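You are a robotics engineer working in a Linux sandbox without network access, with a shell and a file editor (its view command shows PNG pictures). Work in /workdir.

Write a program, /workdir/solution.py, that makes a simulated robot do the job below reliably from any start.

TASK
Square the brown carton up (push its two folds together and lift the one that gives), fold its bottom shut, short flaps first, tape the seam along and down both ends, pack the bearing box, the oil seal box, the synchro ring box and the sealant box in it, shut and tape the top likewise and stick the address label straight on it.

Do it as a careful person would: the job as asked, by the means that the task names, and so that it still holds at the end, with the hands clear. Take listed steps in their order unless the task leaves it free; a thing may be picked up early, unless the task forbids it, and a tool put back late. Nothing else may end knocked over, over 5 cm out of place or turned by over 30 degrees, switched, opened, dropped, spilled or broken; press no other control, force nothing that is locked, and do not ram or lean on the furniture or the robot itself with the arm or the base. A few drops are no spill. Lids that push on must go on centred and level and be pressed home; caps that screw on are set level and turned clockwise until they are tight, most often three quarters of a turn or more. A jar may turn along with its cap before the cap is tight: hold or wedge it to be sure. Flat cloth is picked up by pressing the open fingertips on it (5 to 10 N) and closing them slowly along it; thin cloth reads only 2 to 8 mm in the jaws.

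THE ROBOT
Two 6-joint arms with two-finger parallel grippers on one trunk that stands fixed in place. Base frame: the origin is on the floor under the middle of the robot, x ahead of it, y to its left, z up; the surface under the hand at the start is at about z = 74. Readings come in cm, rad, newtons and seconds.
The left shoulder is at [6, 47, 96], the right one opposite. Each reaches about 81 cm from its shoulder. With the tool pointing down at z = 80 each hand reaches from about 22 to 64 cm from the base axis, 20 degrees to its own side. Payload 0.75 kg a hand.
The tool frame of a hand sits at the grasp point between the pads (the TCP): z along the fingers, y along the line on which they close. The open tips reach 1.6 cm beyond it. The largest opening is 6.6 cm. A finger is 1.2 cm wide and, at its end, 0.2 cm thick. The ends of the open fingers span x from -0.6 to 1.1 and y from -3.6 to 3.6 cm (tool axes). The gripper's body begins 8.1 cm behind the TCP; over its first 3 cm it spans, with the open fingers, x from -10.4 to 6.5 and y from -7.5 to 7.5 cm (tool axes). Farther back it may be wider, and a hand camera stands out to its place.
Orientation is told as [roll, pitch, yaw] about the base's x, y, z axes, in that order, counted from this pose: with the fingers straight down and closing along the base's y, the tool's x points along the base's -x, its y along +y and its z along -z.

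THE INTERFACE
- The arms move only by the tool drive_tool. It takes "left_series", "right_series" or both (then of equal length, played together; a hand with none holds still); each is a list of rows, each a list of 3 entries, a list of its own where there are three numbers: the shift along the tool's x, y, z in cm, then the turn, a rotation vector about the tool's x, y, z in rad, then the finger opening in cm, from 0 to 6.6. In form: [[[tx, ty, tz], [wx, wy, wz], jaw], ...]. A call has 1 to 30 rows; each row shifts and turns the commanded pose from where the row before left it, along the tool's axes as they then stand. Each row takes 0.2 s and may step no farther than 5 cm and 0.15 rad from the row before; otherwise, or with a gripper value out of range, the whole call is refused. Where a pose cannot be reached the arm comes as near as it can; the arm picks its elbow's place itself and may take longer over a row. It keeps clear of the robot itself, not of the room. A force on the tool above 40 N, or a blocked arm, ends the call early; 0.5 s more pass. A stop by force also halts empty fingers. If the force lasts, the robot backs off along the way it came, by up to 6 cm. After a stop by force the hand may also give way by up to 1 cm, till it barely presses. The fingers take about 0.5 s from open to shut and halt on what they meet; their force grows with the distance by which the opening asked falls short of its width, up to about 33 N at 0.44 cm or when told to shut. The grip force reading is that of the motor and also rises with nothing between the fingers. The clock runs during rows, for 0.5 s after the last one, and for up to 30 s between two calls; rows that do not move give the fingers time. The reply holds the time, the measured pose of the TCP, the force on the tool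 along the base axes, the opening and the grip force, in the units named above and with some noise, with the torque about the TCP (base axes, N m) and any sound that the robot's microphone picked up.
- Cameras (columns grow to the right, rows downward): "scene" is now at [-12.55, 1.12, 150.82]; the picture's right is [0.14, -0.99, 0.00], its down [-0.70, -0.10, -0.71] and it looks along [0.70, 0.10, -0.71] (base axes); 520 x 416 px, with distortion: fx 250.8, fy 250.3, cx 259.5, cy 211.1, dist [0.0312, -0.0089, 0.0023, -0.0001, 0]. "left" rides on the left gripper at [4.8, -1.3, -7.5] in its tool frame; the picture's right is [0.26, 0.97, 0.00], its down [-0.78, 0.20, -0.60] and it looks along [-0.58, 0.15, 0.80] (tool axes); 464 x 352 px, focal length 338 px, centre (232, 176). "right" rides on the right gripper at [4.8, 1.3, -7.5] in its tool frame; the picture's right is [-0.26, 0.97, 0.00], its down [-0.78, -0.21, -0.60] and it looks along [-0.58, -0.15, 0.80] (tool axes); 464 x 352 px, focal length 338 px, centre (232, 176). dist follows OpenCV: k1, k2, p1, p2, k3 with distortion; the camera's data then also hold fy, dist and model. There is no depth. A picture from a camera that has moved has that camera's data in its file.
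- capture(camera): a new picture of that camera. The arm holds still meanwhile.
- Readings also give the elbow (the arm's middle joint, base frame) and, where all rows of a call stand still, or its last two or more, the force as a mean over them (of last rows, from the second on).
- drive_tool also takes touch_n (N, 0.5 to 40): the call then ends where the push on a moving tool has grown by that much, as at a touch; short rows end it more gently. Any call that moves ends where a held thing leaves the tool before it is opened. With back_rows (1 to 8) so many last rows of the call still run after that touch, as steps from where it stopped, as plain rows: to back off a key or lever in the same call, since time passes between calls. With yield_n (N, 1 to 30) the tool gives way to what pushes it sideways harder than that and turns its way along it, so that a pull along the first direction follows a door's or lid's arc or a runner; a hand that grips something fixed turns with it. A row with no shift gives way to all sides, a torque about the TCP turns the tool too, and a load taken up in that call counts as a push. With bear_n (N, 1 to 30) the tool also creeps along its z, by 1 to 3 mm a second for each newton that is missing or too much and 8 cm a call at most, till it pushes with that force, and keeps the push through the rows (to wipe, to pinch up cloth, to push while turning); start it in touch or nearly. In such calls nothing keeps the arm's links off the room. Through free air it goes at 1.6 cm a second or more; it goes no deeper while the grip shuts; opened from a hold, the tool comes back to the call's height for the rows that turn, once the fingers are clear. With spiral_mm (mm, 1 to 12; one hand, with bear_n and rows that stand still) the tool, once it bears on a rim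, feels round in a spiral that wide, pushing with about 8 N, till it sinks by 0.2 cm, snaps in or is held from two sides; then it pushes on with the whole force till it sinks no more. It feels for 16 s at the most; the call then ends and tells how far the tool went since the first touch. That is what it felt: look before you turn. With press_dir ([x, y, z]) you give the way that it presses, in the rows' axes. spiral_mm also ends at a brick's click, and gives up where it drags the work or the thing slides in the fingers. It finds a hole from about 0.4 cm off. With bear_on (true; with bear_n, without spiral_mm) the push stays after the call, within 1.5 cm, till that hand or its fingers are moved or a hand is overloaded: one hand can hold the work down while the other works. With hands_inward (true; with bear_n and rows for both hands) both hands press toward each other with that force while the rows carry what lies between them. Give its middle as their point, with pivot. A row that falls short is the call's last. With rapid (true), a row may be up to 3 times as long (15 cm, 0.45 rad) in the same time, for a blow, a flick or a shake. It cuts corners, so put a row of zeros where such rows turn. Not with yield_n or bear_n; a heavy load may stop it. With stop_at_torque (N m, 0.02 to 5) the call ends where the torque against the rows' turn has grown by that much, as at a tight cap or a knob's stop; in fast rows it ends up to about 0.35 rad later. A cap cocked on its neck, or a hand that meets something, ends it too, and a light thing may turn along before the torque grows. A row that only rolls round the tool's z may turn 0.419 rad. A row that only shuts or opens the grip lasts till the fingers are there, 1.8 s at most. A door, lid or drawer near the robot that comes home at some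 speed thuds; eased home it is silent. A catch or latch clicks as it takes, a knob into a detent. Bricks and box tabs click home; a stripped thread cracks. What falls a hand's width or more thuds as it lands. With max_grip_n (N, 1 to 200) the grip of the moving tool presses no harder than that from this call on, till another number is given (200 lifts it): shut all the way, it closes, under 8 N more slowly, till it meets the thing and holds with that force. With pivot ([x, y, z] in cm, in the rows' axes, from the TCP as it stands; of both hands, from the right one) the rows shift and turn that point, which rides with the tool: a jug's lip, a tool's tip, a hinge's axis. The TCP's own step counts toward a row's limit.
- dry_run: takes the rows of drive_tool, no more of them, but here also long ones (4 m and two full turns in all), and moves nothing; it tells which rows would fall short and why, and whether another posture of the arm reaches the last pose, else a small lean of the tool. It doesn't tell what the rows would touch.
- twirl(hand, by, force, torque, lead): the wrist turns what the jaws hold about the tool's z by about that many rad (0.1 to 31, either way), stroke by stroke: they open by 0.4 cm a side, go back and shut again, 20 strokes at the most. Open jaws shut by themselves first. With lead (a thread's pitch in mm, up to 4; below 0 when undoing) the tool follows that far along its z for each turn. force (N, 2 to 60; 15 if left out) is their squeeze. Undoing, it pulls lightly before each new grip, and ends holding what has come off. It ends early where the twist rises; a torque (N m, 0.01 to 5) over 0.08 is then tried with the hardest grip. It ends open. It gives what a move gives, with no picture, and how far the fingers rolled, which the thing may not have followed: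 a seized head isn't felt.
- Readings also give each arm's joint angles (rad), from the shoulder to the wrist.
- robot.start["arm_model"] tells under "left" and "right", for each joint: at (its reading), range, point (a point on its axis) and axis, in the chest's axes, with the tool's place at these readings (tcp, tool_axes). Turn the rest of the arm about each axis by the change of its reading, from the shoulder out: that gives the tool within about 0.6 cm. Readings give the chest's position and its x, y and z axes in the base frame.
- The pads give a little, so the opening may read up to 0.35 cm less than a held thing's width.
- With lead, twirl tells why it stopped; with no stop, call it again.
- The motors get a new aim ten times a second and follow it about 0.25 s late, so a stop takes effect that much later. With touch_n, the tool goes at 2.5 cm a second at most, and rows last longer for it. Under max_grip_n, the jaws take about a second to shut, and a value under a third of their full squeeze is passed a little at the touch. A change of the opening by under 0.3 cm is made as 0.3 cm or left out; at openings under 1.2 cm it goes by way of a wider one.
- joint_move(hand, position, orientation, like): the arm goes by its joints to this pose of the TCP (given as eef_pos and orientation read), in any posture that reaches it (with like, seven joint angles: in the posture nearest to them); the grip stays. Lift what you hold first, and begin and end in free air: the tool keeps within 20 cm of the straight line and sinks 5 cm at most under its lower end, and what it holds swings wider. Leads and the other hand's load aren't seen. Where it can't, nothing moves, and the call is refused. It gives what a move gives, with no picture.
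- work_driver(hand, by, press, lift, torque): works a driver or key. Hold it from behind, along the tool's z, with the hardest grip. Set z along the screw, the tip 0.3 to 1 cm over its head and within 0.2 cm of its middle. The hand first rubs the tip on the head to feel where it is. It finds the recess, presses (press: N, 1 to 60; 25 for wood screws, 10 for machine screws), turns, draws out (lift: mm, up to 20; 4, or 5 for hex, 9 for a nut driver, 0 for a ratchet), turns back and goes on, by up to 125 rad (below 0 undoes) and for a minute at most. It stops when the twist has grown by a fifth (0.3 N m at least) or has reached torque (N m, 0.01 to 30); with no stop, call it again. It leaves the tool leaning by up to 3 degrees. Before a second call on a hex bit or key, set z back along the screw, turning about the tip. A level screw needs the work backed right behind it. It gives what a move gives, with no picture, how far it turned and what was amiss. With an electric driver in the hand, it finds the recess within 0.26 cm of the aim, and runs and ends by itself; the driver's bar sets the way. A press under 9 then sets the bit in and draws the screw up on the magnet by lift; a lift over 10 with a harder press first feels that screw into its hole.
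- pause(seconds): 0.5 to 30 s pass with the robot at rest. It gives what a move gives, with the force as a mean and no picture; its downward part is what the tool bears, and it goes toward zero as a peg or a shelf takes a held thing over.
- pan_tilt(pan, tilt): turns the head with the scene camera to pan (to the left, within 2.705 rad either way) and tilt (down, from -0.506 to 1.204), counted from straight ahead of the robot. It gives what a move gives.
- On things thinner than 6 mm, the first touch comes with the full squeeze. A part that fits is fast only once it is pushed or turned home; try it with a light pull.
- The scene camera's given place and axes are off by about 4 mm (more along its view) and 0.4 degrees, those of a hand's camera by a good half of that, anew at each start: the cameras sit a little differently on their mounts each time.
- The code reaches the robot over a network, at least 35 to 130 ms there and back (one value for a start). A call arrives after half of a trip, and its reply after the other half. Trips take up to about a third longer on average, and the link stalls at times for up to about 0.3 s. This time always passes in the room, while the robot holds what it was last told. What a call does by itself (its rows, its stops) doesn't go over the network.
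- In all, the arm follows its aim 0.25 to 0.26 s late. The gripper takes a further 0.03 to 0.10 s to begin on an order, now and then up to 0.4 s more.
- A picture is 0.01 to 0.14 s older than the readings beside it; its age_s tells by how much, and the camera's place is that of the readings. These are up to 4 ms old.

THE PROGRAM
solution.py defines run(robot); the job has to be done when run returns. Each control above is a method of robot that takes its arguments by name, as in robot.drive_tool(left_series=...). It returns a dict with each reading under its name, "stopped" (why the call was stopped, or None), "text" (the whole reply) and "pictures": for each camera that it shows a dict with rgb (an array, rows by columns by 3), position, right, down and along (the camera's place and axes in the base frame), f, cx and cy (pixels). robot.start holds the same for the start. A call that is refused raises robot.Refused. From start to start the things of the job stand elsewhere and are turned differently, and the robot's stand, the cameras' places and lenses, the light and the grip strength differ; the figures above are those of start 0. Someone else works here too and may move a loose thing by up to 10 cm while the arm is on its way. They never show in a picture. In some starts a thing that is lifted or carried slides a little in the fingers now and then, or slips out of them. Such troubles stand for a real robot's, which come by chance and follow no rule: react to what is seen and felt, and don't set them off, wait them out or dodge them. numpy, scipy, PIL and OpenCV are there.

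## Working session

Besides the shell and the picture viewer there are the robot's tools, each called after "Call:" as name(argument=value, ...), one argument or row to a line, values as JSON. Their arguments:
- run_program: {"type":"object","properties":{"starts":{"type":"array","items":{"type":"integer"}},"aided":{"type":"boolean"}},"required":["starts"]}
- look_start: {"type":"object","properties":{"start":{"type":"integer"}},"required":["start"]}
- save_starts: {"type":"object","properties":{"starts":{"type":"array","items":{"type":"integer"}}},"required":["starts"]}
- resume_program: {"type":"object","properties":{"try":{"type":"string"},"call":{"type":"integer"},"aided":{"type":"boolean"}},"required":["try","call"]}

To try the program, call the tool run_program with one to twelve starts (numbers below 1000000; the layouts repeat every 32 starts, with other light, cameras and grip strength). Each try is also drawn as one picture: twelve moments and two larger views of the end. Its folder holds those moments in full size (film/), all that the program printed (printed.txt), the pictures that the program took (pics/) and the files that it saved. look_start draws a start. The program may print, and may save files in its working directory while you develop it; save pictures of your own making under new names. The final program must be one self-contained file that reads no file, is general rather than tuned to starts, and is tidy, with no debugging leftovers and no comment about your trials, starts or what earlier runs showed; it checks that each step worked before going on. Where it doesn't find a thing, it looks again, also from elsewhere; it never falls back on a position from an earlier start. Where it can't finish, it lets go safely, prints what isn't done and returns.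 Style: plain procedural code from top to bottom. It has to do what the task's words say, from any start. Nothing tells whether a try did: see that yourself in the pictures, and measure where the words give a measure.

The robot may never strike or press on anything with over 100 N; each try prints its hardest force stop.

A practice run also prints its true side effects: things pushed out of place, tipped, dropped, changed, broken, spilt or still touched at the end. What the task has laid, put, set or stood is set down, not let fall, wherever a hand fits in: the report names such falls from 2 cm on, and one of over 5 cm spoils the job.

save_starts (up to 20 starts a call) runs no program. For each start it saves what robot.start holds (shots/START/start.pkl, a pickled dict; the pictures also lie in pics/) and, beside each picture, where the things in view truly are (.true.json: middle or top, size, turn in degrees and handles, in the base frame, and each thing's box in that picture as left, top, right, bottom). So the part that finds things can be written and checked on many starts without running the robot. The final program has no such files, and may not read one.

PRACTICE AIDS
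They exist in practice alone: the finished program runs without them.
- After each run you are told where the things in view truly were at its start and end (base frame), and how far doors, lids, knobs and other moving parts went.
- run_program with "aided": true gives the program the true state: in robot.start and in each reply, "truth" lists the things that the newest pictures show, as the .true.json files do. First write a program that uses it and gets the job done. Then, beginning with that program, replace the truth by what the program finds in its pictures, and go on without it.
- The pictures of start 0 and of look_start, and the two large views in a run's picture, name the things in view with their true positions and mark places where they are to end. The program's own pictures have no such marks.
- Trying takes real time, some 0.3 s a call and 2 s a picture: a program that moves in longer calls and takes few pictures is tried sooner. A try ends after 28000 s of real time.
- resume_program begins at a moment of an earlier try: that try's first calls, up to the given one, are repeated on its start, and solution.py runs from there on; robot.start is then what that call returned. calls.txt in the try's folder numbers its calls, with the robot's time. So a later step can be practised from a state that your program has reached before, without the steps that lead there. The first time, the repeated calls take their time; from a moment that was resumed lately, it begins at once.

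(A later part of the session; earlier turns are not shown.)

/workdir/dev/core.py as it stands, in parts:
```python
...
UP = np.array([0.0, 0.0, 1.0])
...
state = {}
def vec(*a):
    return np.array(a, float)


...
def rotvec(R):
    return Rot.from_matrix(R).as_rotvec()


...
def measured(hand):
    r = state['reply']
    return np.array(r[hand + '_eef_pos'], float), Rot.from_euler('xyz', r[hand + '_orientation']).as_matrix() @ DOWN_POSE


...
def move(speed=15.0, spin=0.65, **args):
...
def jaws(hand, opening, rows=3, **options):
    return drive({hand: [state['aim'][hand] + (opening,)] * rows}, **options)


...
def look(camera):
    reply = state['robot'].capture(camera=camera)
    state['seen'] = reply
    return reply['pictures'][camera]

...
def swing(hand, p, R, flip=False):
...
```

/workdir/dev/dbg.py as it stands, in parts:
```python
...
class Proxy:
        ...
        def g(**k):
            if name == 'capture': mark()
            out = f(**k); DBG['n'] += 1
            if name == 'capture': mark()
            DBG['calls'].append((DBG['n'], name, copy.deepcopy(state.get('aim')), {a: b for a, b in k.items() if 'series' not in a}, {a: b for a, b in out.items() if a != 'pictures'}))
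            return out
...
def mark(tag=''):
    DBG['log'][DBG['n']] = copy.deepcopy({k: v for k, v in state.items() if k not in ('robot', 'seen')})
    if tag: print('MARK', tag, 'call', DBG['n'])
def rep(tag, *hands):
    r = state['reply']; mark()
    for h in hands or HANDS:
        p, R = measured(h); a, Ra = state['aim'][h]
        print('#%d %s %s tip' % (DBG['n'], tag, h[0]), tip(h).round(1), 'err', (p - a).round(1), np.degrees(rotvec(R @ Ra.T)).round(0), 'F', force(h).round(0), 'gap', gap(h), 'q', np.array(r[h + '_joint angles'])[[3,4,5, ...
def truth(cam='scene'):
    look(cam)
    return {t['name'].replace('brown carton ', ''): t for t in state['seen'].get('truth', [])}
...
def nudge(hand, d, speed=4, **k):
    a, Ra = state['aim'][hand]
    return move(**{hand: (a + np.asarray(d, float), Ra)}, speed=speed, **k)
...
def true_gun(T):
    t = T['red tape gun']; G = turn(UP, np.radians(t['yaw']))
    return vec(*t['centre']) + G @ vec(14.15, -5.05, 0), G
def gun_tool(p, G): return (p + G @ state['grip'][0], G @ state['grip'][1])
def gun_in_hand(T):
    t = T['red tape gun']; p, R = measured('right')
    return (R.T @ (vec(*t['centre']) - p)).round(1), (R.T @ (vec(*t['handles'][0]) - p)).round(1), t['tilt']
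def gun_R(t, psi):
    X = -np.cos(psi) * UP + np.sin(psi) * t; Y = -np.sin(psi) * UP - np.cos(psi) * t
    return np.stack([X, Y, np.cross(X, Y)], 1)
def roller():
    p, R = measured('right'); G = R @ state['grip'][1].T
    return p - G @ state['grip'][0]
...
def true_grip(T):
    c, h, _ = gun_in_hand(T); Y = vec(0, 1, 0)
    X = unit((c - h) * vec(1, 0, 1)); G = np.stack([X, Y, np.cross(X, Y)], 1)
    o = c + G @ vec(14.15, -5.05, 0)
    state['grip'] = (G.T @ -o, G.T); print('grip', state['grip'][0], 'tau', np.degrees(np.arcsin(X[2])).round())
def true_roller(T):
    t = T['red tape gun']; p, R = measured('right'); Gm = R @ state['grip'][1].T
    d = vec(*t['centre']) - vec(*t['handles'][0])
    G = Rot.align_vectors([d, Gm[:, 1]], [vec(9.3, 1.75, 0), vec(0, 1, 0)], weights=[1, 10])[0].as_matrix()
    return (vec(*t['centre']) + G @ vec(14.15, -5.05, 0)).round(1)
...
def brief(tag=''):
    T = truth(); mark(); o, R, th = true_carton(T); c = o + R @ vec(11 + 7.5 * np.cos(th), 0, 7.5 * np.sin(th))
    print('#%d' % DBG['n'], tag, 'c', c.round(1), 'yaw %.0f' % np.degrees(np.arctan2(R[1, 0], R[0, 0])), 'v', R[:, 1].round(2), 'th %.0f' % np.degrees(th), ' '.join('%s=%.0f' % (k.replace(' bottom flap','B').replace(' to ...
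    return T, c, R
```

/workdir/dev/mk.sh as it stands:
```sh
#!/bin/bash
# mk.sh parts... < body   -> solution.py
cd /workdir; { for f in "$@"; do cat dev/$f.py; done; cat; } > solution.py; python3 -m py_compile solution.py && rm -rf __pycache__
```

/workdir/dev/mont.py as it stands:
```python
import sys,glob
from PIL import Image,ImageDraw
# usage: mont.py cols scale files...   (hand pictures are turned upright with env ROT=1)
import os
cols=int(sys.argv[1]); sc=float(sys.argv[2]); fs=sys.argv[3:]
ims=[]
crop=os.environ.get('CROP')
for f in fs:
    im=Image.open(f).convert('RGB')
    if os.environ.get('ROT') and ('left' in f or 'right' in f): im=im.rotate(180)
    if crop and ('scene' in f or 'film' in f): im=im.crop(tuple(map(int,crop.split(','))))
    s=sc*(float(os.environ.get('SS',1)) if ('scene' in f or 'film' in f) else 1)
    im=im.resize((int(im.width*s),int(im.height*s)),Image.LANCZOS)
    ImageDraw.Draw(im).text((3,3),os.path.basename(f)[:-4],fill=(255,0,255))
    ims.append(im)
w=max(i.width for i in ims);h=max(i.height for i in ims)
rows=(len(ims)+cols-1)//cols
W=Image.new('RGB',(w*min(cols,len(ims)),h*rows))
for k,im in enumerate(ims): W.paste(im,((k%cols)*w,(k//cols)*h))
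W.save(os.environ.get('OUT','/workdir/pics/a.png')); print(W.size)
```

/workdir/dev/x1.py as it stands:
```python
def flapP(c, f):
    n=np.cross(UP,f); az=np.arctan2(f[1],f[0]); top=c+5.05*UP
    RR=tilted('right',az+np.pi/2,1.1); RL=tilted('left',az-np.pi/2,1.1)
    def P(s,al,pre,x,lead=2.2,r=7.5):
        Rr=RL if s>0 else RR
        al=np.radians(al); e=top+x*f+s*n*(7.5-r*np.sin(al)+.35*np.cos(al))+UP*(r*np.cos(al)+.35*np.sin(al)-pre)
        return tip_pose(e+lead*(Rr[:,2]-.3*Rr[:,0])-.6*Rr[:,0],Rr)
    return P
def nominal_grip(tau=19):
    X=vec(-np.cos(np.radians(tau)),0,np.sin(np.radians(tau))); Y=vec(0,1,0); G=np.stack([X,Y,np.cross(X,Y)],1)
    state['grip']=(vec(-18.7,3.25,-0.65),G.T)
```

Call:
resume_program(
  try="041_start15",
  call=139,
  aided=true,
)

```text
start 15: the program ran to its end; ended at 175 s after 12 calls; force stops 0; side effects: sp carton is still touched; sp carton back bottom is still touched; sp gun is still touched; sp carton front bottom is still touched; picture: runs/042_start15/film.png
truly, at the start (base frame, cm): brown carton middle [42.5, -2.5, 74.2], turned -90.0 degrees; bearing box middle [33.5, 17.7, 76.0], turned -86.0 degrees; brown carton inside top [38.0, -2.5, 81.8], turned -90.0 degrees; oil seal box middle [33.8, 27.3, 75.9], turned -95.0 degrees; synchro ring box middle [47.5, 17.7, 76.4], turned -93.0 degrees; sealant box middle [47.0, 27.3, 76.3], turned 2.0 degrees; address label middle [63.4, 18.0, 81.5], turned -90.0 degrees; order board middle [42.0, 22.5, 74.4], turned -90.0 degrees; brown carton left bottom flap middle [34.0, 1.0, 74.8], turned to 0.0 degrees (shut 90.0, open 0.0); brown carton front bottom flap middle [33.6, -2.5, 74.2], turned to 0.0 degrees (shut 90.0, open 0.0);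 brown carton back bottom flap middle [33.6, -17.5, 75.1], turned to 0.0 degrees (shut 90.0, open 0.0); brown carton left wall middle [42.5, 1.0, 74.8], turned to 2.0 degrees (shut 90.0, open 0.0); brown carton back wall middle [42.5, -17.5, 75.1], turned to 178.0 degrees (shut 90.0, open 0.0); brown carton left top flap middle [51.0, 1.0, 74.8], turned to 0.0 degrees (shut 90.0, open 0.0); label feeder middle [66.0, 18.0, 77.7], turned -90.0 degrees; brown carton front top flap middle [51.4, -2.5, 74.2], turned to 0.0 degrees (shut 90.0, open 0.0)
truly, at the end (base frame, cm): brown carton middle [39.7, -5.7, 86.6], turned -175.0 degrees; bearing box middle [34.3, 18.4, 76.0], turned -82.0 degrees; brown carton inside top [40.3, -13.4, 91.1], turned -175.0 degrees; oil seal box middle [34.0, 27.9, 75.9], turned -91.0 degrees; synchro ring box middle [48.8, 20.3, 76.4], turned -85.0 degrees; sealant box middle [47.1, 28.8, 76.3], turned 6.0 degrees; address label middle [63.4, 18.0, 81.5], turned -90.0 degrees; brown carton left bottom flap middle [47.6, -12.8, 91.3], turned to 90.0 degrees (shut 90.0, open 0.0); brown carton back bottom flap middle [40.5, -17.3, 91.7], turned to 90.3 degrees (shut 90.0, open 0.0); red tape gun middle [53.5, -13.6, 104.5], turned -2.0 degrees; brown carton front bottom flap middle [40.0, -9.5, 91.9], turned to 87.3 degrees (shut 90.0, open 0.0); brown carton left wall middle [51.4, -12.5, 86.6], turned to 89.2 degrees (shut 90.0, open 0.0); brown carton back wall middle [40.8, -21.1, 86.6], turned to 90.8 degrees (shut 90.0, open 0.0); brown carton right bottom flap middle [32.9, -14.0, 91.3], turned to 90.0 degrees (shut 90.0, open 0.0); brown carton front top flap middle [39.8, -5.9, 77.8], turned to 2.1 degrees (shut 90.0, open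 0.0); brown carton right wall middle [29.1, -14.3, 86.6], turned to 89.2 degrees (shut 90.0, open 0.0)
truly, parts that move: brown carton left bottom flap turns from 90 (shut) to 0 (open) degrees: 0 at the start, 0 to 90 on the way, 90 at the end; brown carton front bottom flap turns from 90 (shut) to 0 (open) degrees: 0 at the start, 0 to 87.3 on the way, 87.3 at the end; brown carton back bottom flap turns from 90 (shut) to 0 (open) degrees: 0 at the start, 0 to 90.3 on the way, 90.3 at the end; brown carton left wall turns from 90 (shut) to 0 (open) degrees: 2 at the start, 2 to 89.3 on the way, 89.2 at the end; brown carton back wall turns from 90 (shut) to 0 (open) degrees: 178 at the start, 90.7 to 178 on the way, 90.8 at the end; brown carton left top flap turns from 90 (shut) to 0 (open) degrees: 0 at the start, 0 to 0 on the way, 0 at the end; brown carton front top flap turns from 90 (shut) to 0 (open) degrees: 0 at the start, 0 to 2.2 on the way, 2.1 at the end; brown carton right bottom flap turns from 90 (shut) to 0 (open) degrees: 90 at the start, 90 to 90 on the way, 90 at the end
#142 beside r tip [ 55.2 -10.  102.1] err [ 0.3  0.  -3.5] [-2.  3. -0.] F [21.  9. -3.] gap 2.16 q [0.9 0.9 1.2 1.7] 
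#143  c [ 40.3 -13.4  86.6] yaw -175 v [ 0.  0. -1.] th 89 backB=90 frontB=87 frontT=2 leftB=90 rightB=90 
   roller [14.1   0.43 -7.99] [14.34  0.16 -7.93] (array([-4.4,  2. ,  1.8]), array([ 3. ,  0.2, -3.8]), 87) [-0.2, 0.24, 0.19] [] ['brown carton', 'inside', 'address label', 'red tape gun']
#144 wall r tip [ 52.5 -10.8 102.6] err [ 1.  -0.6 -3.1] [-2.  0.  1.] F [21.  7. -3.] gap 2.16 q [1.2 0.9 1.2 1.6] 
#145  c [ 40.3 -13.4  86.6] yaw -175 v [ 0.  0. -1.] th 89 backB=90 frontB=87 frontT=2 leftB=90 rightB=90 
   roller [12.37 -0.39 -7.59] [12.64 -0.74 -7.43] (array([-4.4,  2.1,  1.8]), array([ 3. ,  0.2, -3.7]), 86) [-0.01, -0.4, 0.24] [] ['brown carton', 'inside', 'address label', 'red tape gun']
#146 up r tip [ 52.5 -10.7 106.4] err [ 1.1 -0.5 -3.2] [-2.  1.  0.] F [  2.  -1. -10.] gap 2.16 q [1.  0.8 1.2 1.7] 
#147  c [ 40.3 -13.4  86.6] yaw -175 v [-0.  0. -1.] th 89 backB=90 frontB=87 frontT=2 leftB=90 rightB=90 
   roller [12.29 -0.25 -3.72] [12.54 -0.64 -3.63] (array([-4.5,  2. ,  1.8]), array([ 3. ,  0.1, -3.8]), 86) [0.28, -0.53, -0.13] [] ['brown carton', 'inside', 'address label', 'red tape gun']
#148 over r tip [ 50.2 -11.4 107.5] err [ 1.7 -0.9 -2.7] [-2. -1.  0.] F [21.  7. -1.] gap 2.23 q [1.2 0.8 1.2 1.6] 
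#149  c [ 40.2 -13.4  86.6] yaw -175 v [-0.  0. -1.] th 89 backB=90 frontB=87 frontT=2 leftB=90 rightB=90 
   roller [10.43 -0.96 -2.67] [12.44 -0.44 -2.53] (array([-4.3,  2.5,  1.9]), array([ 2.8, -0.3, -3.8]), 86) [-0.02, -0.68, 0.22] [] ['brown carton', 'inside', 'address label', 'red tape gun']
MARK over call 151
```

```bash
cd /workdir; ls runs/042_start15/pics | head -20; CROP=150,40,390,240 SS=2.4 ROT=1 python3 dev/mont.py 3 1 $(ls runs/042_start15/pics/*.png | tail -6)
```

```text
175_scene.json
175_scene.png
180_scene.json
180_scene.png
182_scene.json
182_scene.png
184_scene.json
184_scene.png
186_scene.json
186_scene.png
187_left.json
187_left.png
188_right.json
188_right.png
(1728, 960)
```

View /workdir/pics/a.png

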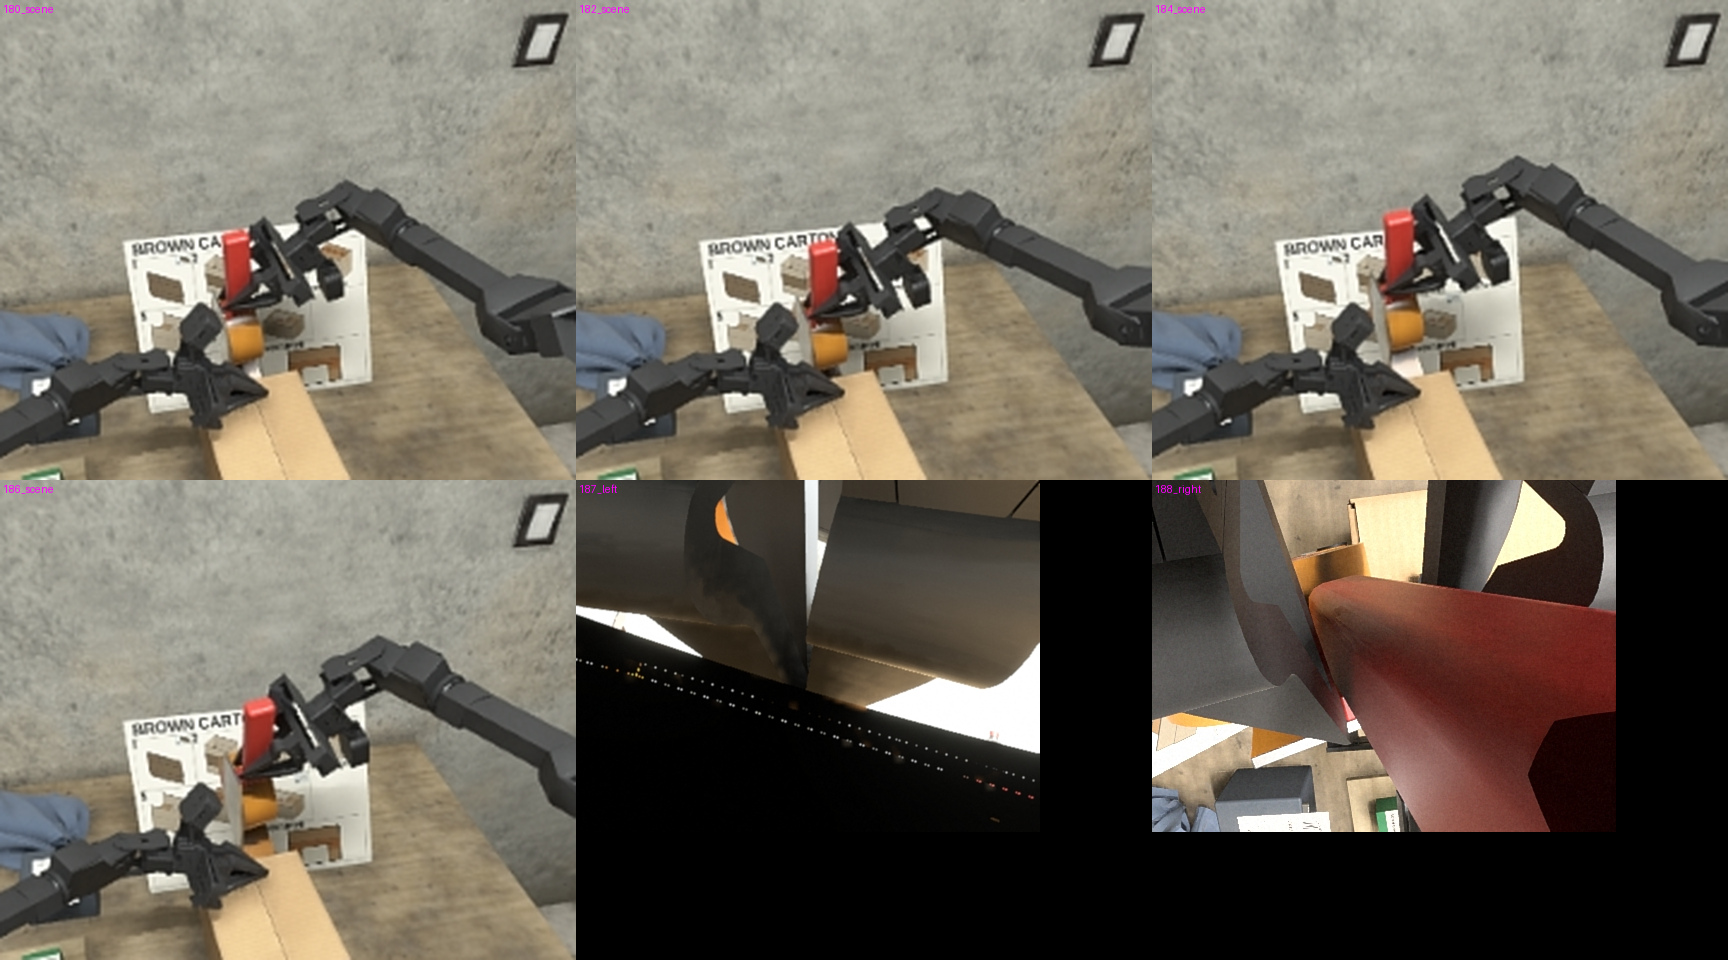

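```bash
cd /workdir; cat >> dev/x1.py <<'EOF'
def gun_st(tag, top):
    rep(tag,'right'); T,c,R=brief(); r=state['reply']
    print('   roller',roller()-top, true_roller(T)-top if 'red tape gun' in T else '', gun_in_hand(T) if 'red tape gun' in T else '', r['right_moment'], [l for l in r['text'].split('\n') if 'sound' in l], [k for k in T if 'tape' in k and 'gun' not in k])
EOF
dev/mk.sh core dbg x1 <<'EOF'
FROM=(42,151)
def main(robot):
    c,f=state['box']; t=-f; top=c+5.4*UP
    G=gun_R(t,np.radians(-10)); S=lambda s,z: gun_tool(top+s*f+(z+3.1)*UP,G)
    st=lambda tag: gun_st(tag,top)
    move(right=[S(9.5,0.2),S(9,1.0),S(8,1.0)],speed=3); st('over')
    move(right=[S(7,0)],speed=3); st('on')
    a,Ra=state['aim']['left']
    move(left=[(a+6*UP,Ra),(a+vec(-3,8,9),Ra,6.6)],speed=8); st('left off'); look('left')
    move(right=[S(0,-0.5)],speed=3); st('mid'); look('left')
    mark('over')
EOF
```

```text
(no output)
```

Call:
resume_program(
  try="042_start15",
  call=151,
  aided=true,
)

```text
start 15: the program ran to its end; ended at 185 s after 10 calls; force stops 0; side effects: sp carton right is still touched; sp gun is still touched; picture: runs/043_start15/film.png
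truly, at the start (base frame, cm): brown carton middle [42.5, -2.5, 74.2], turned -90.0 degrees; bearing box middle [33.5, 17.7, 76.0], turned -86.0 degrees; brown carton inside top [38.0, -2.5, 81.8], turned -90.0 degrees; oil seal box middle [33.8, 27.3, 75.9], turned -95.0 degrees; synchro ring box middle [47.5, 17.7, 76.4], turned -93.0 degrees; sealant box middle [47.0, 27.3, 76.3], turned 2.0 degrees; address label middle [63.4, 18.0, 81.5], turned -90.0 degrees; order board middle [42.0, 22.5, 74.4], turned -90.0 degrees; brown carton left bottom flap middle [34.0, 1.0, 74.8], turned to 0.0 degrees (shut 90.0, open 0.0); brown carton front bottom flap middle [33.6, -2.5, 74.2], turned to 0.0 degrees (shut 90.0, open 0.0); brown carton back bottom flap middle [33.6, -17.5, 75.1], turned to 0.0 degrees (shut 90.0, open 0.0); brown carton left wall middle [42.5, 1.0, 74.8], turned to 2.0 degrees (shut 90.0, open 0.0); brown carton back wall middle [42.5, -17.5, 75.1], turned to 178.0 degrees (shut 90.0, open 0.0); brown carton left top flap middle [51.0, 1.0, 74.8], turned to 0.0 degrees (shut 90.0, open 0.0); label feeder middle [66.0, 18.0, 77.7], turned -90.0 degrees; brown carton front top flap middle [51.4, -2.5, 74.2], turned to 0.0 degrees (shut 90.0, open 0.0)
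truly, at the end (base frame, cm): bearing box middle [34.3, 18.4, 76.0], turned -82.0 degrees; brown carton inside top [29.8, -6.5, 91.1], turned 171.0 degrees; oil seal box middle [34.0, 27.9, 75.9], turned -91.0 degrees; synchro ring box middle [48.8, 20.3, 76.4], turned -85.0 degrees; sealant box middle [47.1, 28.8, 76.3], turned 6.0 degrees; address label middle [63.4, 18.0, 81.5], turned -90.0 degrees; red tape gun middle [43.9, -13.2, 106.5], turned 29.0 degrees; brown carton left bottom flap middle [37.1, -7.7, 91.5], turned to 87.0 degrees (shut 90.0, open 0.0); brown carton left wall middle [40.8, -8.3, 86.6], turned to 89.9 degrees (shut 90.0, open 0.0); brown carton front bottom flap middle [30.5, -1.9, 94.1], turned to 51.1 degrees (shut 90.0, open 0.0); brown carton back bottom flap middle [29.0, -11.1, 94.1], turned to 51.5 degrees (shut 90.0, open 0.0); brown carton left top flap middle [40.8, -8.3, 78.2], turned to -0.0 degrees (shut 90.0, open 0.0); brown carton back wall middle [28.6, -14.1, 86.6], turned to 90.1 degrees (shut 90.0, open 0.0); brown carton right bottom flap middle [22.5, -5.4, 91.5], turned to 87.1 degrees (shut 90.0, open 0.0); brown carton right wall middle [18.7, -4.8, 86.6], turned to 89.9 degrees (shut 90.0, open 0.0); brown carton right top flap middle [18.7, -4.8, 78.2], turned to -0.0 degrees (shut 90.0, open 0.0)
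truly, parts that move: brown carton left bottom flap turns from 90 (shut) to 0 (open) degrees: 0 at the start, 0 to 90 on the way, 87 at the end; brown carton front bottom flap turns from 90 (shut) to 0 (open) degrees: 0 at the start, 0 to 88 on the way, 51.1 at the end; brown carton back bottom flap turns from 90 (shut) to 0 (open) degrees: 0 at the start, 0 to 90.3 on the way, 51.5 at the end; brown carton left wall turns from 90 (shut) to 0 (open) degrees: 2 at the start, 2 to 89.9 on the way, 89.9 at the end; brown carton back wall turns from 90 (shut) to 0 (open) degrees: 178 at the start, 90.1 to 178 on the way, 90.1 at the end; brown carton left top flap turns from 90 (shut) to 0 (open) degrees: 0 at the start, 0 to 0 on the way, -0 at the end; brown carton front top flap turns from 90 (shut) to 0 (open) degrees: 0 at the start, -0.2 to 2.4 on the way, 2.4 at the end; brown carton right bottom flap turns from 90 (shut) to 0 (open) degrees: 90 at the start, 87.1 to 90 on the way, 87.1 at the end
#152 over r tip [ 49.3 -10.9 112.3] err [ 1.3 -0.4 -2.1] [-1.  1. -0.] F [18.  5.  5.] gap 2.16 q [1.1 0.8 1.3 1.8] 
#153  c [ 40.3 -13.5  86.6] yaw -176 v [-0.  0. -1.] th 89 backB=90 frontB=87 leftB=90 rightB=90 
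   roller [ 8.97 -0.21  2.06] [9.74 0.46 1.27] (array([-5. ,  2.1,  2.5]), array([ 2.1, -0.1, -3.5]), 91) [-0.03, -0.11, 0.1] [] []
#154 on r tip [ 48.4 -11.3 112.1] err [ 1.5 -0.7 -1.2] [-1. -1. -0.] F [16.  5.  7.] gap 2.16 q [1.2 0.8 1.2 1.7] 
#155  c [ 40.3 -13.7  86.6] yaw -175 v [ 0.  0. -1.] th 89 backB=90 frontB=88 leftB=90 rightB=90 
   roller [ 8.78 -0.49  1.93] [9.54 0.36 1.27] (array([-4.9,  2.1,  2.5]), array([ 2.2, -0.1, -3.4]), 91) [-0.1, -0.51, 0.04] [] []
#156 left off r tip [ 47.6 -10.7 111.8] err [ 0.7 -0.1 -1.5] [-1.  1. -1.] F [6. 4. 0.] gap 2.2 q [1.2 0.8 1.2 1.8] 
#157  c [37.  -8.2 86.6] yaw -178 v [ 0.  0. -1.] th 89 backB=52 frontB=52 leftB=88 rightB=88 
   roller [7.25 0.1  1.56] [8.14 2.26 0.67] (array([-4.9,  2.2,  2.9]), array([ 1.8, -0.1, -3.5]), 96) [0.11, -0.1, -0.2] [] []
#159 mid r tip [ 40.9 -11.5 110.7] err [ 1.  -0.3 -2.1] [-2.  1. -0.] F [14.  5.  0.] gap 2.2 q [1.5 0.8 1.1 1.7] 
#160  c [29.8 -6.5 86.6] yaw 171 v [-0. -0. -1.] th 90 backB=52 frontB=51 leftB=87 rightB=87 
   roller [ 0.51 -1.    0.5 ] [ 1.44  1.46 -0.33] (array([-4.8,  2.2,  2.9]), array([ 1.8, -0.2, -3.5]), 96) [-0.19, -0.05, 0.16] [] []
MARK over call 161
```

```bash
cd /workdir; CROP=150,60,390,260 SS=2.4 ROT=1 python3 dev/mont.py 3 1 $(ls runs/043_start15/pics/*.png | tail -6)
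```

```text
(1728, 960)
```

View /workdir/pics/a.png

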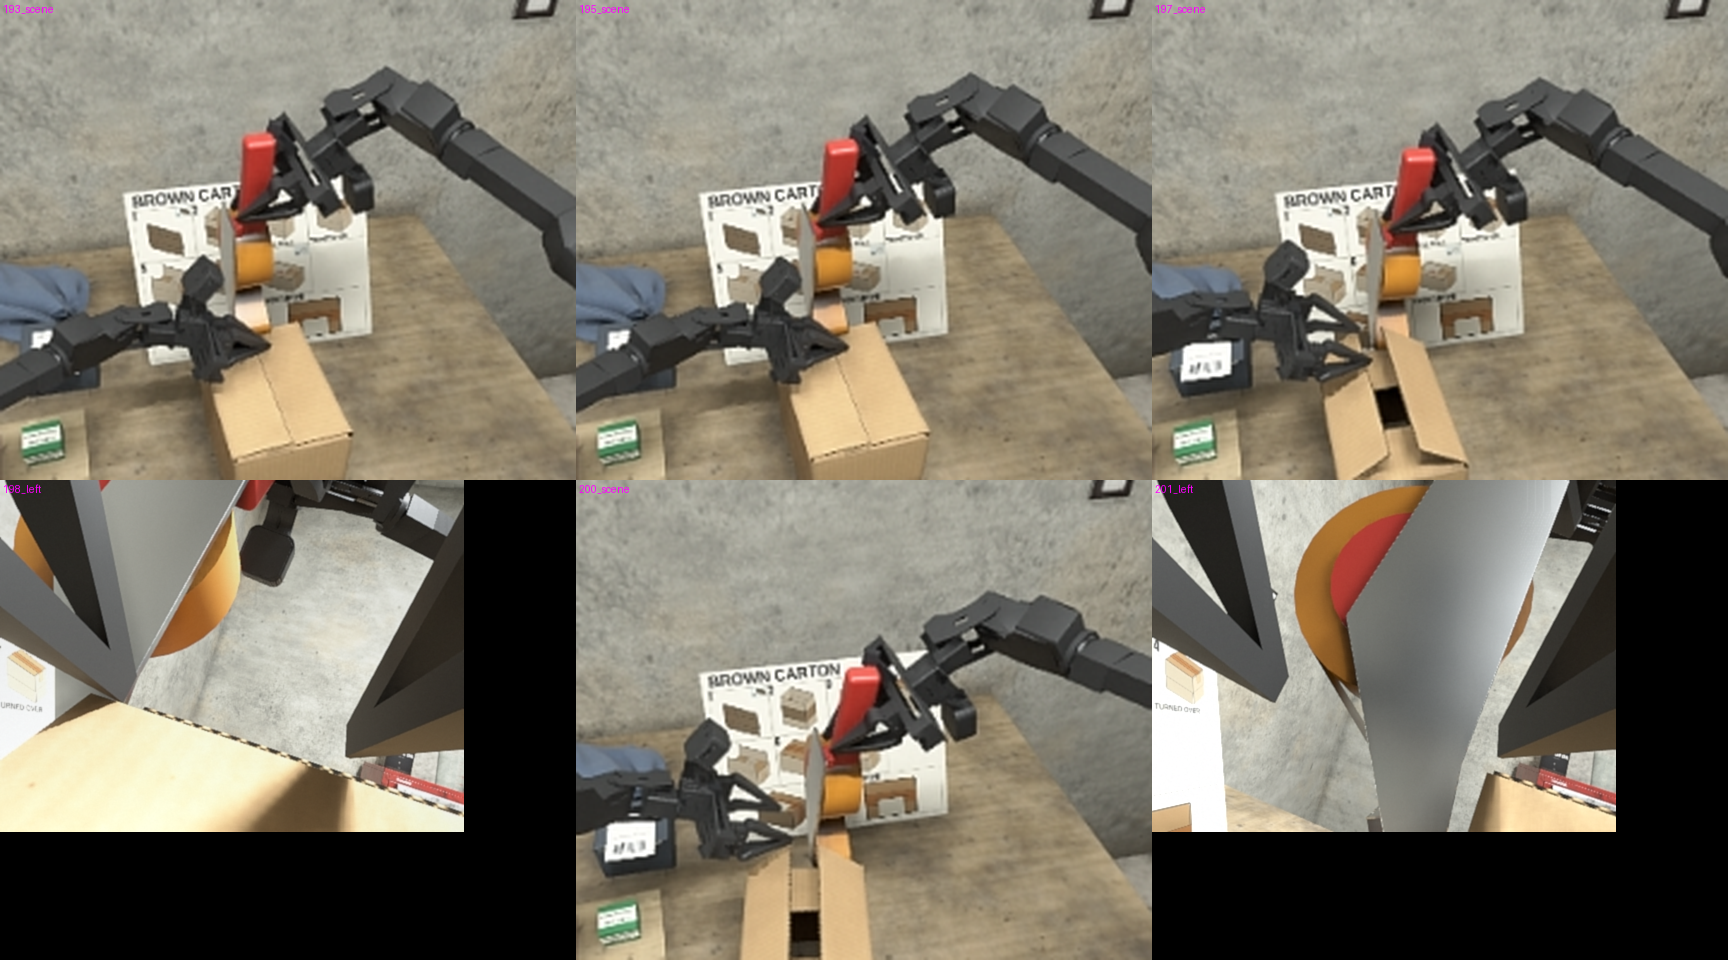

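```bash
cd /workdir; for r in runs/00[3-9]* runs/01* runs/02[0-6]*; do echo $r $(grep -c gun $r/solution.py) $(ls $r/pics | grep -c 'right.png') $(ls $r/pics | grep -c 'left.png'); done; ls pics
```

```text
runs/003_start0 0 6 2
runs/004_start0 1 11 4
runs/005_start15 0 3 3
runs/006_start15 1 1 1
runs/007_start15 1 2 1
runs/008_start15 1 0 0
runs/009_start15 1 0 0
runs/010_start8 1 7 7
runs/011_start15 1 0 0
runs/012_start8 1 1 3
runs/013_start8 1 0 0
runs/014_start8 1 1 1
runs/015_start8 1 4 1
runs/016_start15 1 0 0
runs/017_start15 1 0 0
runs/018_start15 1 0 0
runs/019_start15 1 0 0
runs/020_start15 1 0 0
runs/021_start15 1 0 0
runs/022_start15 13 4 7
runs/023_start15 12 3 1
runs/024_start15 17 0 0
runs/025_start15 17 0 6
runs/026_start15 20 0 6
a.png
```

```bash
cd /workdir; python3 dev/mont.py 4 1 $(ls runs/004_start0/pics/*right.png | tail -8)
```

```text
(1856, 704)
```

View /workdir/pics/a.png

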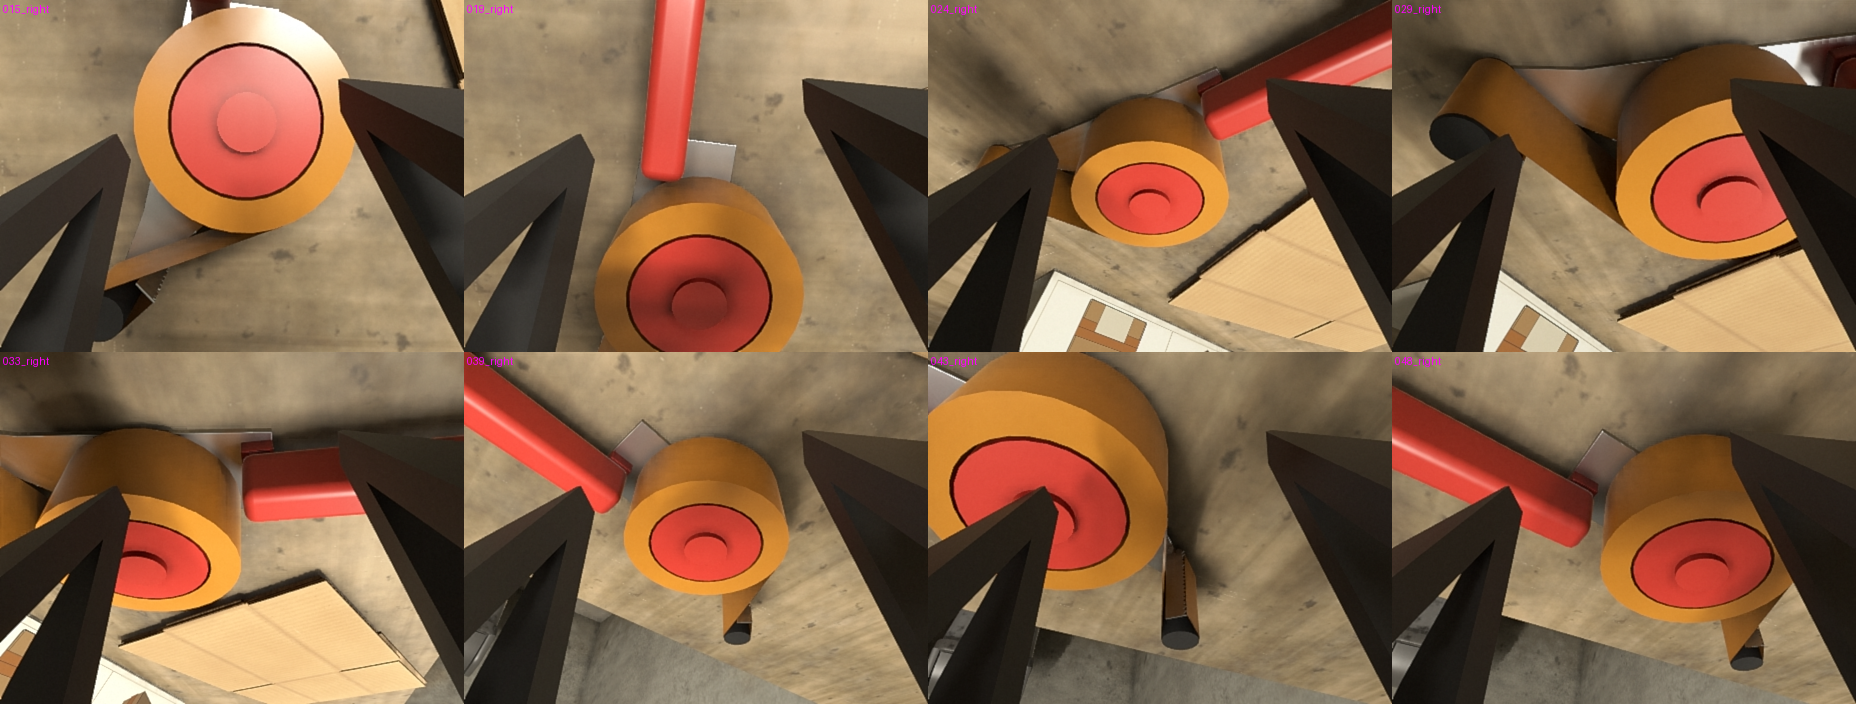

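View /workdir/runs/043_start15/film.png

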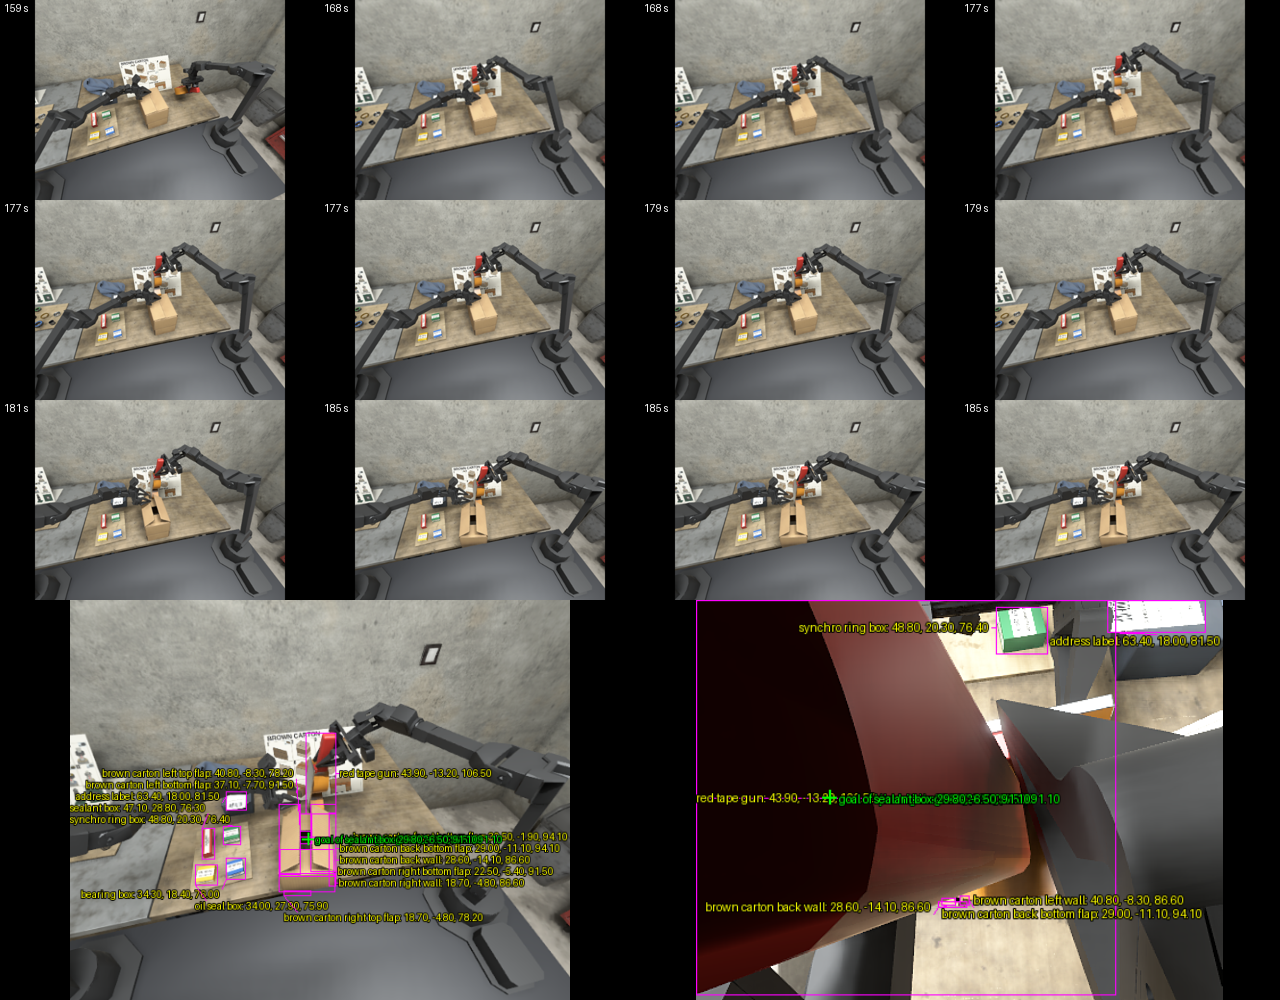

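```bash
cd /workdir; dev/mk.sh core dbg x1 <<'EOF'
FROM=(43,155)
def main(robot):
    c,f=state['box']; t=-f; top=c+5.4*UP
    G=gun_R(t,np.radians(-10)); S=lambda s,z,G=G: gun_tool(top+s*f+(z+3.1)*UP,G)
    st=lambda tag: gun_st(tag,top)
    move(right=[S(8,2),S(8,8)],speed=4); st('lift')
    move(right=[S(9.5,2),S(9.5,-3)],speed=4); st('hard')
    move(right=[S(7,-3)],speed=3); st('roll')
    move(right=[S(8,2),S(8,8)],speed=4); st('lift')
    mark('over')
EOF
```

```text
(no output)
```

Call:
resume_program(
  try="043_start15",
  call=155,
  aided=true,
)

```text
start 15: the program ran to its end; ended at 191 s after 8 calls; force stops 0; side effects: sp carton is still touched; sp carton back bottom is still touched; sp gun is still touched; sp carton front bottom is still touched; picture: runs/044_start15/film.png
truly, at the start (base frame, cm): brown carton middle [42.5, -2.5, 74.2], turned -90.0 degrees; bearing box middle [33.5, 17.7, 76.0], turned -86.0 degrees; brown carton inside top [38.0, -2.5, 81.8], turned -90.0 degrees; oil seal box middle [33.8, 27.3, 75.9], turned -95.0 degrees; synchro ring box middle [47.5, 17.7, 76.4], turned -93.0 degrees; sealant box middle [47.0, 27.3, 76.3], turned 2.0 degrees; address label middle [63.4, 18.0, 81.5], turned -90.0 degrees; order board middle [42.0, 22.5, 74.4], turned -90.0 degrees; brown carton left bottom flap middle [34.0, 1.0, 74.8], turned to 0.0 degrees (shut 90.0, open 0.0); brown carton front bottom flap middle [33.6, -2.5, 74.2], turned to 0.0 degrees (shut 90.0, open 0.0); brown carton back bottom flap middle [33.6, -17.5, 75.1], turned to 0.0 degrees (shut 90.0, open 0.0); brown carton left wall middle [42.5, 1.0, 74.8], turned to 2.0 degrees (shut 90.0, open 0.0); brown carton back wall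 middle [42.5, -17.5, 75.1], turned to 178.0 degrees (shut 90.0, open 0.0); brown carton left top flap middle [51.0, 1.0, 74.8], turned to 0.0 degrees (shut 90.0, open 0.0); label feeder middle [66.0, 18.0, 77.7], turned -90.0 degrees; brown carton front top flap middle [51.4, -2.5, 74.2], turned to 0.0 degrees (shut 90.0, open 0.0)
truly, at the end (base frame, cm): brown carton middle [39.8, -6.2, 86.6], turned -175.0 degrees; bearing box middle [34.3, 18.4, 76.0], turned -82.0 degrees; brown carton inside top [40.4, -13.8, 91.1], turned -175.0 degrees; oil seal box middle [34.0, 27.9, 75.9], turned -91.0 degrees; synchro ring box middle [48.8, 20.3, 76.4], turned -85.0 degrees; sealant box middle [47.1, 28.8, 76.3], turned 6.0 degrees; address label middle [63.4, 18.0, 81.5], turned -90.0 degrees; brown carton left bottom flap middle [47.6, -13.2, 91.3], turned to 90.0 degrees (shut 90.0, open 0.0); brown carton back bottom flap middle [40.5, -17.7, 91.7], turned to 90.3 degrees (shut 90.0, open 0.0); brown carton front bottom flap middle [40.1, -10.0, 91.9], turned to 87.2 degrees (shut 90.0, open 0.0); red tape gun middle [51.2, -12.9, 115.6], turned 5.0 degrees; brown carton left wall middle [51.5, -13.0, 86.6], turned to 89.2 degrees (shut 90.0, open 0.0); brown carton back wall middle [40.8, -21.5, 86.6], turned to 90.8 degrees (shut 90.0, open 0.0); brown carton right bottom flap middle [33.0, -14.4, 91.3], turned to 90.0 degrees (shut 90.0, open 0.0); brown carton right wall middle [29.1, -14.7, 86.6], turned to 89.2 degrees (shut 90.0, open 0.0); brown carton front top flap middle [39.8, -6.1, 77.8], turned to -1.1 degrees (shut 90.0, open 0.0)
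truly, parts that move: brown carton left bottom flap turns from 90 (shut) to 0 (open) degrees: 0 at the start, 0 to 90 on the way, 90 at the end; brown carton front bottom flap turns from 90 (shut) to 0 (open) degrees: 0 at the start, 0 to 90.3 on the way, 87.2 at the end; brown carton back bottom flap turns from 90 (shut) to 0 (open) degrees: 0 at the start, 0 to 90.3 on the way, 90.3 at the end; brown carton left wall turns from 90 (shut) to 0 (open) degrees: 2 at the start, 2 to 89.3 on the way, 89.2 at the end; brown carton back wall turns from 90 (shut) to 0 (open) degrees: 178 at the start, 90.7 to 178 on the way, 90.8 at the end; brown carton left top flap turns from 90 (shut) to 0 (open) degrees: 0 at the start, 0 to 0 on the way, 0 at the end; brown carton front top flap turns from 90 (shut) to 0 (open) degrees: 0 at the start, -1.3 to 2.1 on the way, -1.1 at the end; brown carton right bottom flap turns from 90 (shut) to 0 (open) degrees: 90 at the start, 90 to 90 on the way, 90 at the end
#156 lift r tip [ 48.3 -10.4 119.8] err [ 0.4  0.1 -1.5] [-1.  2. -0.] F [-16.  -6. -15.] gap 2.16 q [0.6 0.8 1.5 2. ] 
#157  c [ 40.3 -13.7  86.6] yaw -176 v [-0.  0. -1.] th 89 backB=90 frontB=87 leftB=90 rightB=90 
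   roller [7.73 0.36 9.57] [8.54 0.86 8.77] (array([-5.1,  2.1,  2.4]), array([ 2. , -0.1, -3.4]), 91) [0.23, 0.07, -0.12] [] []
#158 hard r tip [ 49.5 -10.1 111.9] err [0.1 0.2 1.5] [ 2. -0. -0.] F [ 8.  3. 18.] gap 2.16 q [1.1 0.9 1.2 1.7] 
#159  c [ 40.3 -13.6  86.6] yaw -175 v [ 0.  0. -1.] th 89 backB=90 frontB=90 leftB=90 rightB=90 
   roller [9.65 1.59 1.56] [9.84 1.16 0.97] (array([-5. ,  1.9,  2.2]), array([ 2.5,  0.1, -3.3]), 90) [-0.19, 0.22, 0.17] [] []
#160 roll r tip [ 47.7 -10.8 111.7] err [ 0.7 -0.2  1.3] [ 1. -3.  1.] F [10.  4. 18.] gap 2.2 q [1.2 0.9 1.2 1.6] 
#161  c [ 40.3 -13.8  86.6] yaw -176 v [-0.  0. -1.] th 89 backB=90 frontB=90 leftB=90 rightB=90 
   roller [8.69 0.84 1.44] [9.64 0.56 0.97] (array([-4.9,  2.1,  2.2]), array([ 2.5, -0.1, -3.4]), 90) [0.04, -0.46, 0.18] [] []
#162 lift r tip [ 48.4 -10.5 119.8] err [ 0.5  0.  -1.5] [-1.  2. -1.] F [-15.  -6. -14.] gap 2.16 q [0.6 0.8 1.5 2. ] 
#163  c [ 40.3 -13.8  86.6] yaw -176 v [-0.  0. -1.] th 89 backB=90 frontB=87 leftB=90 rightB=90 
   roller [7.78 0.26 9.6 ] [8.24 0.36 8.77] (array([-5.2,  1.9,  2.3]), array([ 2.1, -0.1, -3.4]), 90) [0.24, 0.04, -0.09] [] []
MARK over call 163
```

```bash
cd /workdir; CROP=200,130,320,250 SS=4 ROT=1 python3 dev/mont.py 4 1 $(ls runs/044_start15/pics/*.png | tail -4)
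```

```text
(1920, 480)
```

View /workdir/pics/a.png

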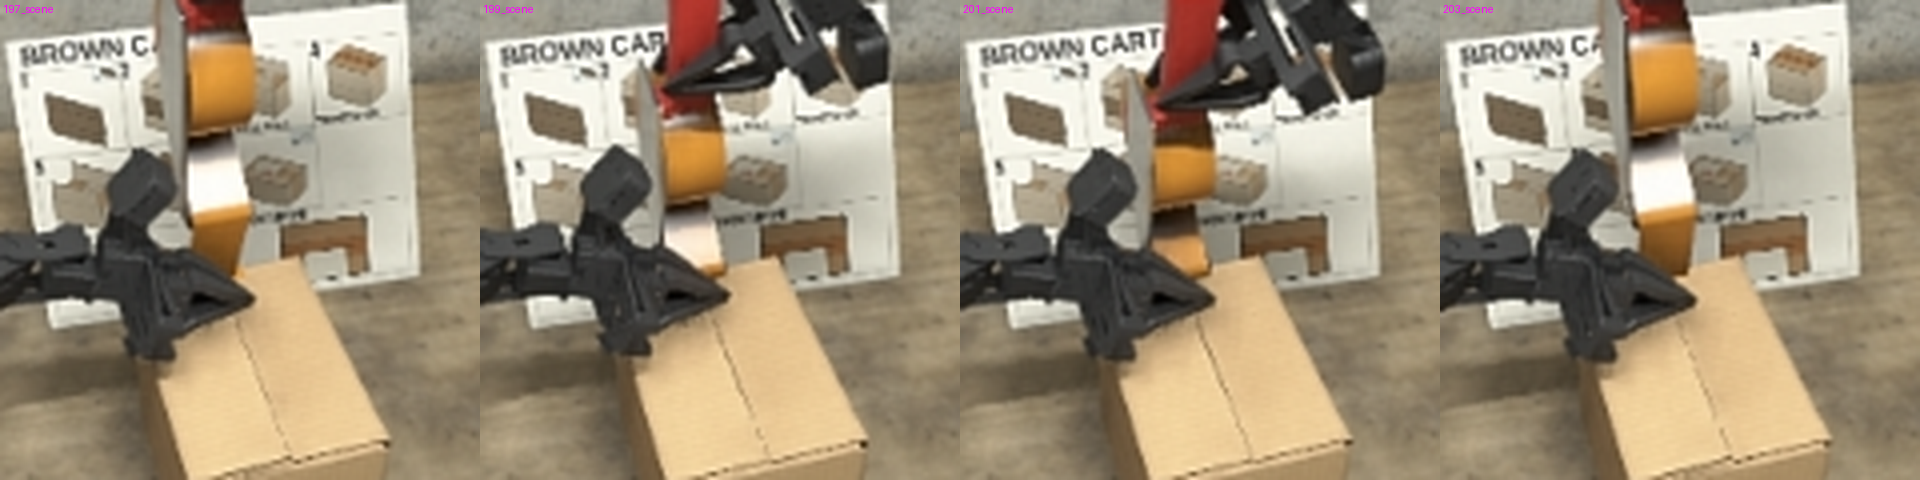

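```bash
cd /workdir
cat >> dev/x1.py <<'EOF'
def servo(hand, poses, gain=0.8, limit=5.0, speed=4, log=None):
    """follow poses, feeding the measured miss back"""
    off = state.setdefault('off', {}).setdefault(hand, [np.zeros(3), np.zeros(3)])
    for p, R in poses:
        s = move(**{hand: (p + off[0], Rot.from_rotvec(off[1]).as_matrix() @ R)}, speed=speed, spin=0.4)
        m, Rm = measured(hand)
        off[0] = np.clip(off[0] + gain * (p - m), -limit, limit); off[1] = np.clip(off[1] + gain * rotvec(R @ Rm.T), -.15, .15)
        if log: log(p - m, off)
        if s: return s
EOF
dev/mk.sh core dbg x1 <<'EOF'
FROM=(35,109)
def main(robot):
    T,c,R=brief(); P=flapP(c,-R[:,0]); xl,xr=-4,4
    move(right=(vec(42,-28,110),None,0)); swing('right',*P(-1,0,-6,xr))
    move(left=P(1,38,-3,xl)+(0,),right=P(-1,0,-2,xr))
    move(left=[P(1,38,1,xl),P(1,48,2,xl)],right=[P(-1,0,0,xr),P(-1,0,1.5,xr)],speed=5)
    move(right=[P(-1,a,2,xr) for a in (15,30,45,60,75,90)],speed=5)
    T,c,R=brief(); P=flapP(c,-R[:,0])
    move(right=[P(-1,70,0,xr),P(-1,55,-2,xr),P(-1,50,-4.5,xr),P(-1,47,-4,xr,0,5.7)],speed=8)
    move(right=[P(-1,a,p,xr,0,5.7) for a,p in ((47,.5),(60,1.2),(75,1.5),(90,1.5))],speed=5); brief()
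    move(left=[P(1,a,p,xl) for a,p in ((60,2),(75,2.5),(90,4))],speed=5); rep('l90','left')
    move(right=P(-1,90,-8,xr,0,5),speed=8)
    T,c,R=brief('held'); f=-R[:,0]; state['box']=(c,f)
    nominal_grip(32); state['grip']=(vec(-19,3.3,-0.9),state['grip'][1])
    p,G=true_gun({'red tape gun':{'centre':(44.9,-40.4,76.9),'yaw':0}}); g=gun_tool(p,G)
    swing('right',g[0]+16*UP,g[1]); jaws('right',5)
    servo('right',[(g[0]+z*UP,g[1]) for z in (5,4,1.5,0)],speed=8); rep('at','right')
    jaws('right',0,5); nudge('right',20*UP,speed=8)
    robot.pan_tilt(pan=-0.2,tilt=0.8)
    t=-f; top=c+5.4*UP; G=gun_R(t,np.radians(-8))
    move(right=[(vec(38,-40,112),None),gun_tool(top+15*f+6*UP+vec(0,-14,0),G),gun_tool(top+15*f+6*UP,G)],speed=12)
    T=truth(); true_grip(T); gun_st('hover',top); mark('hover')
EOF
```

```text
(no output)
```

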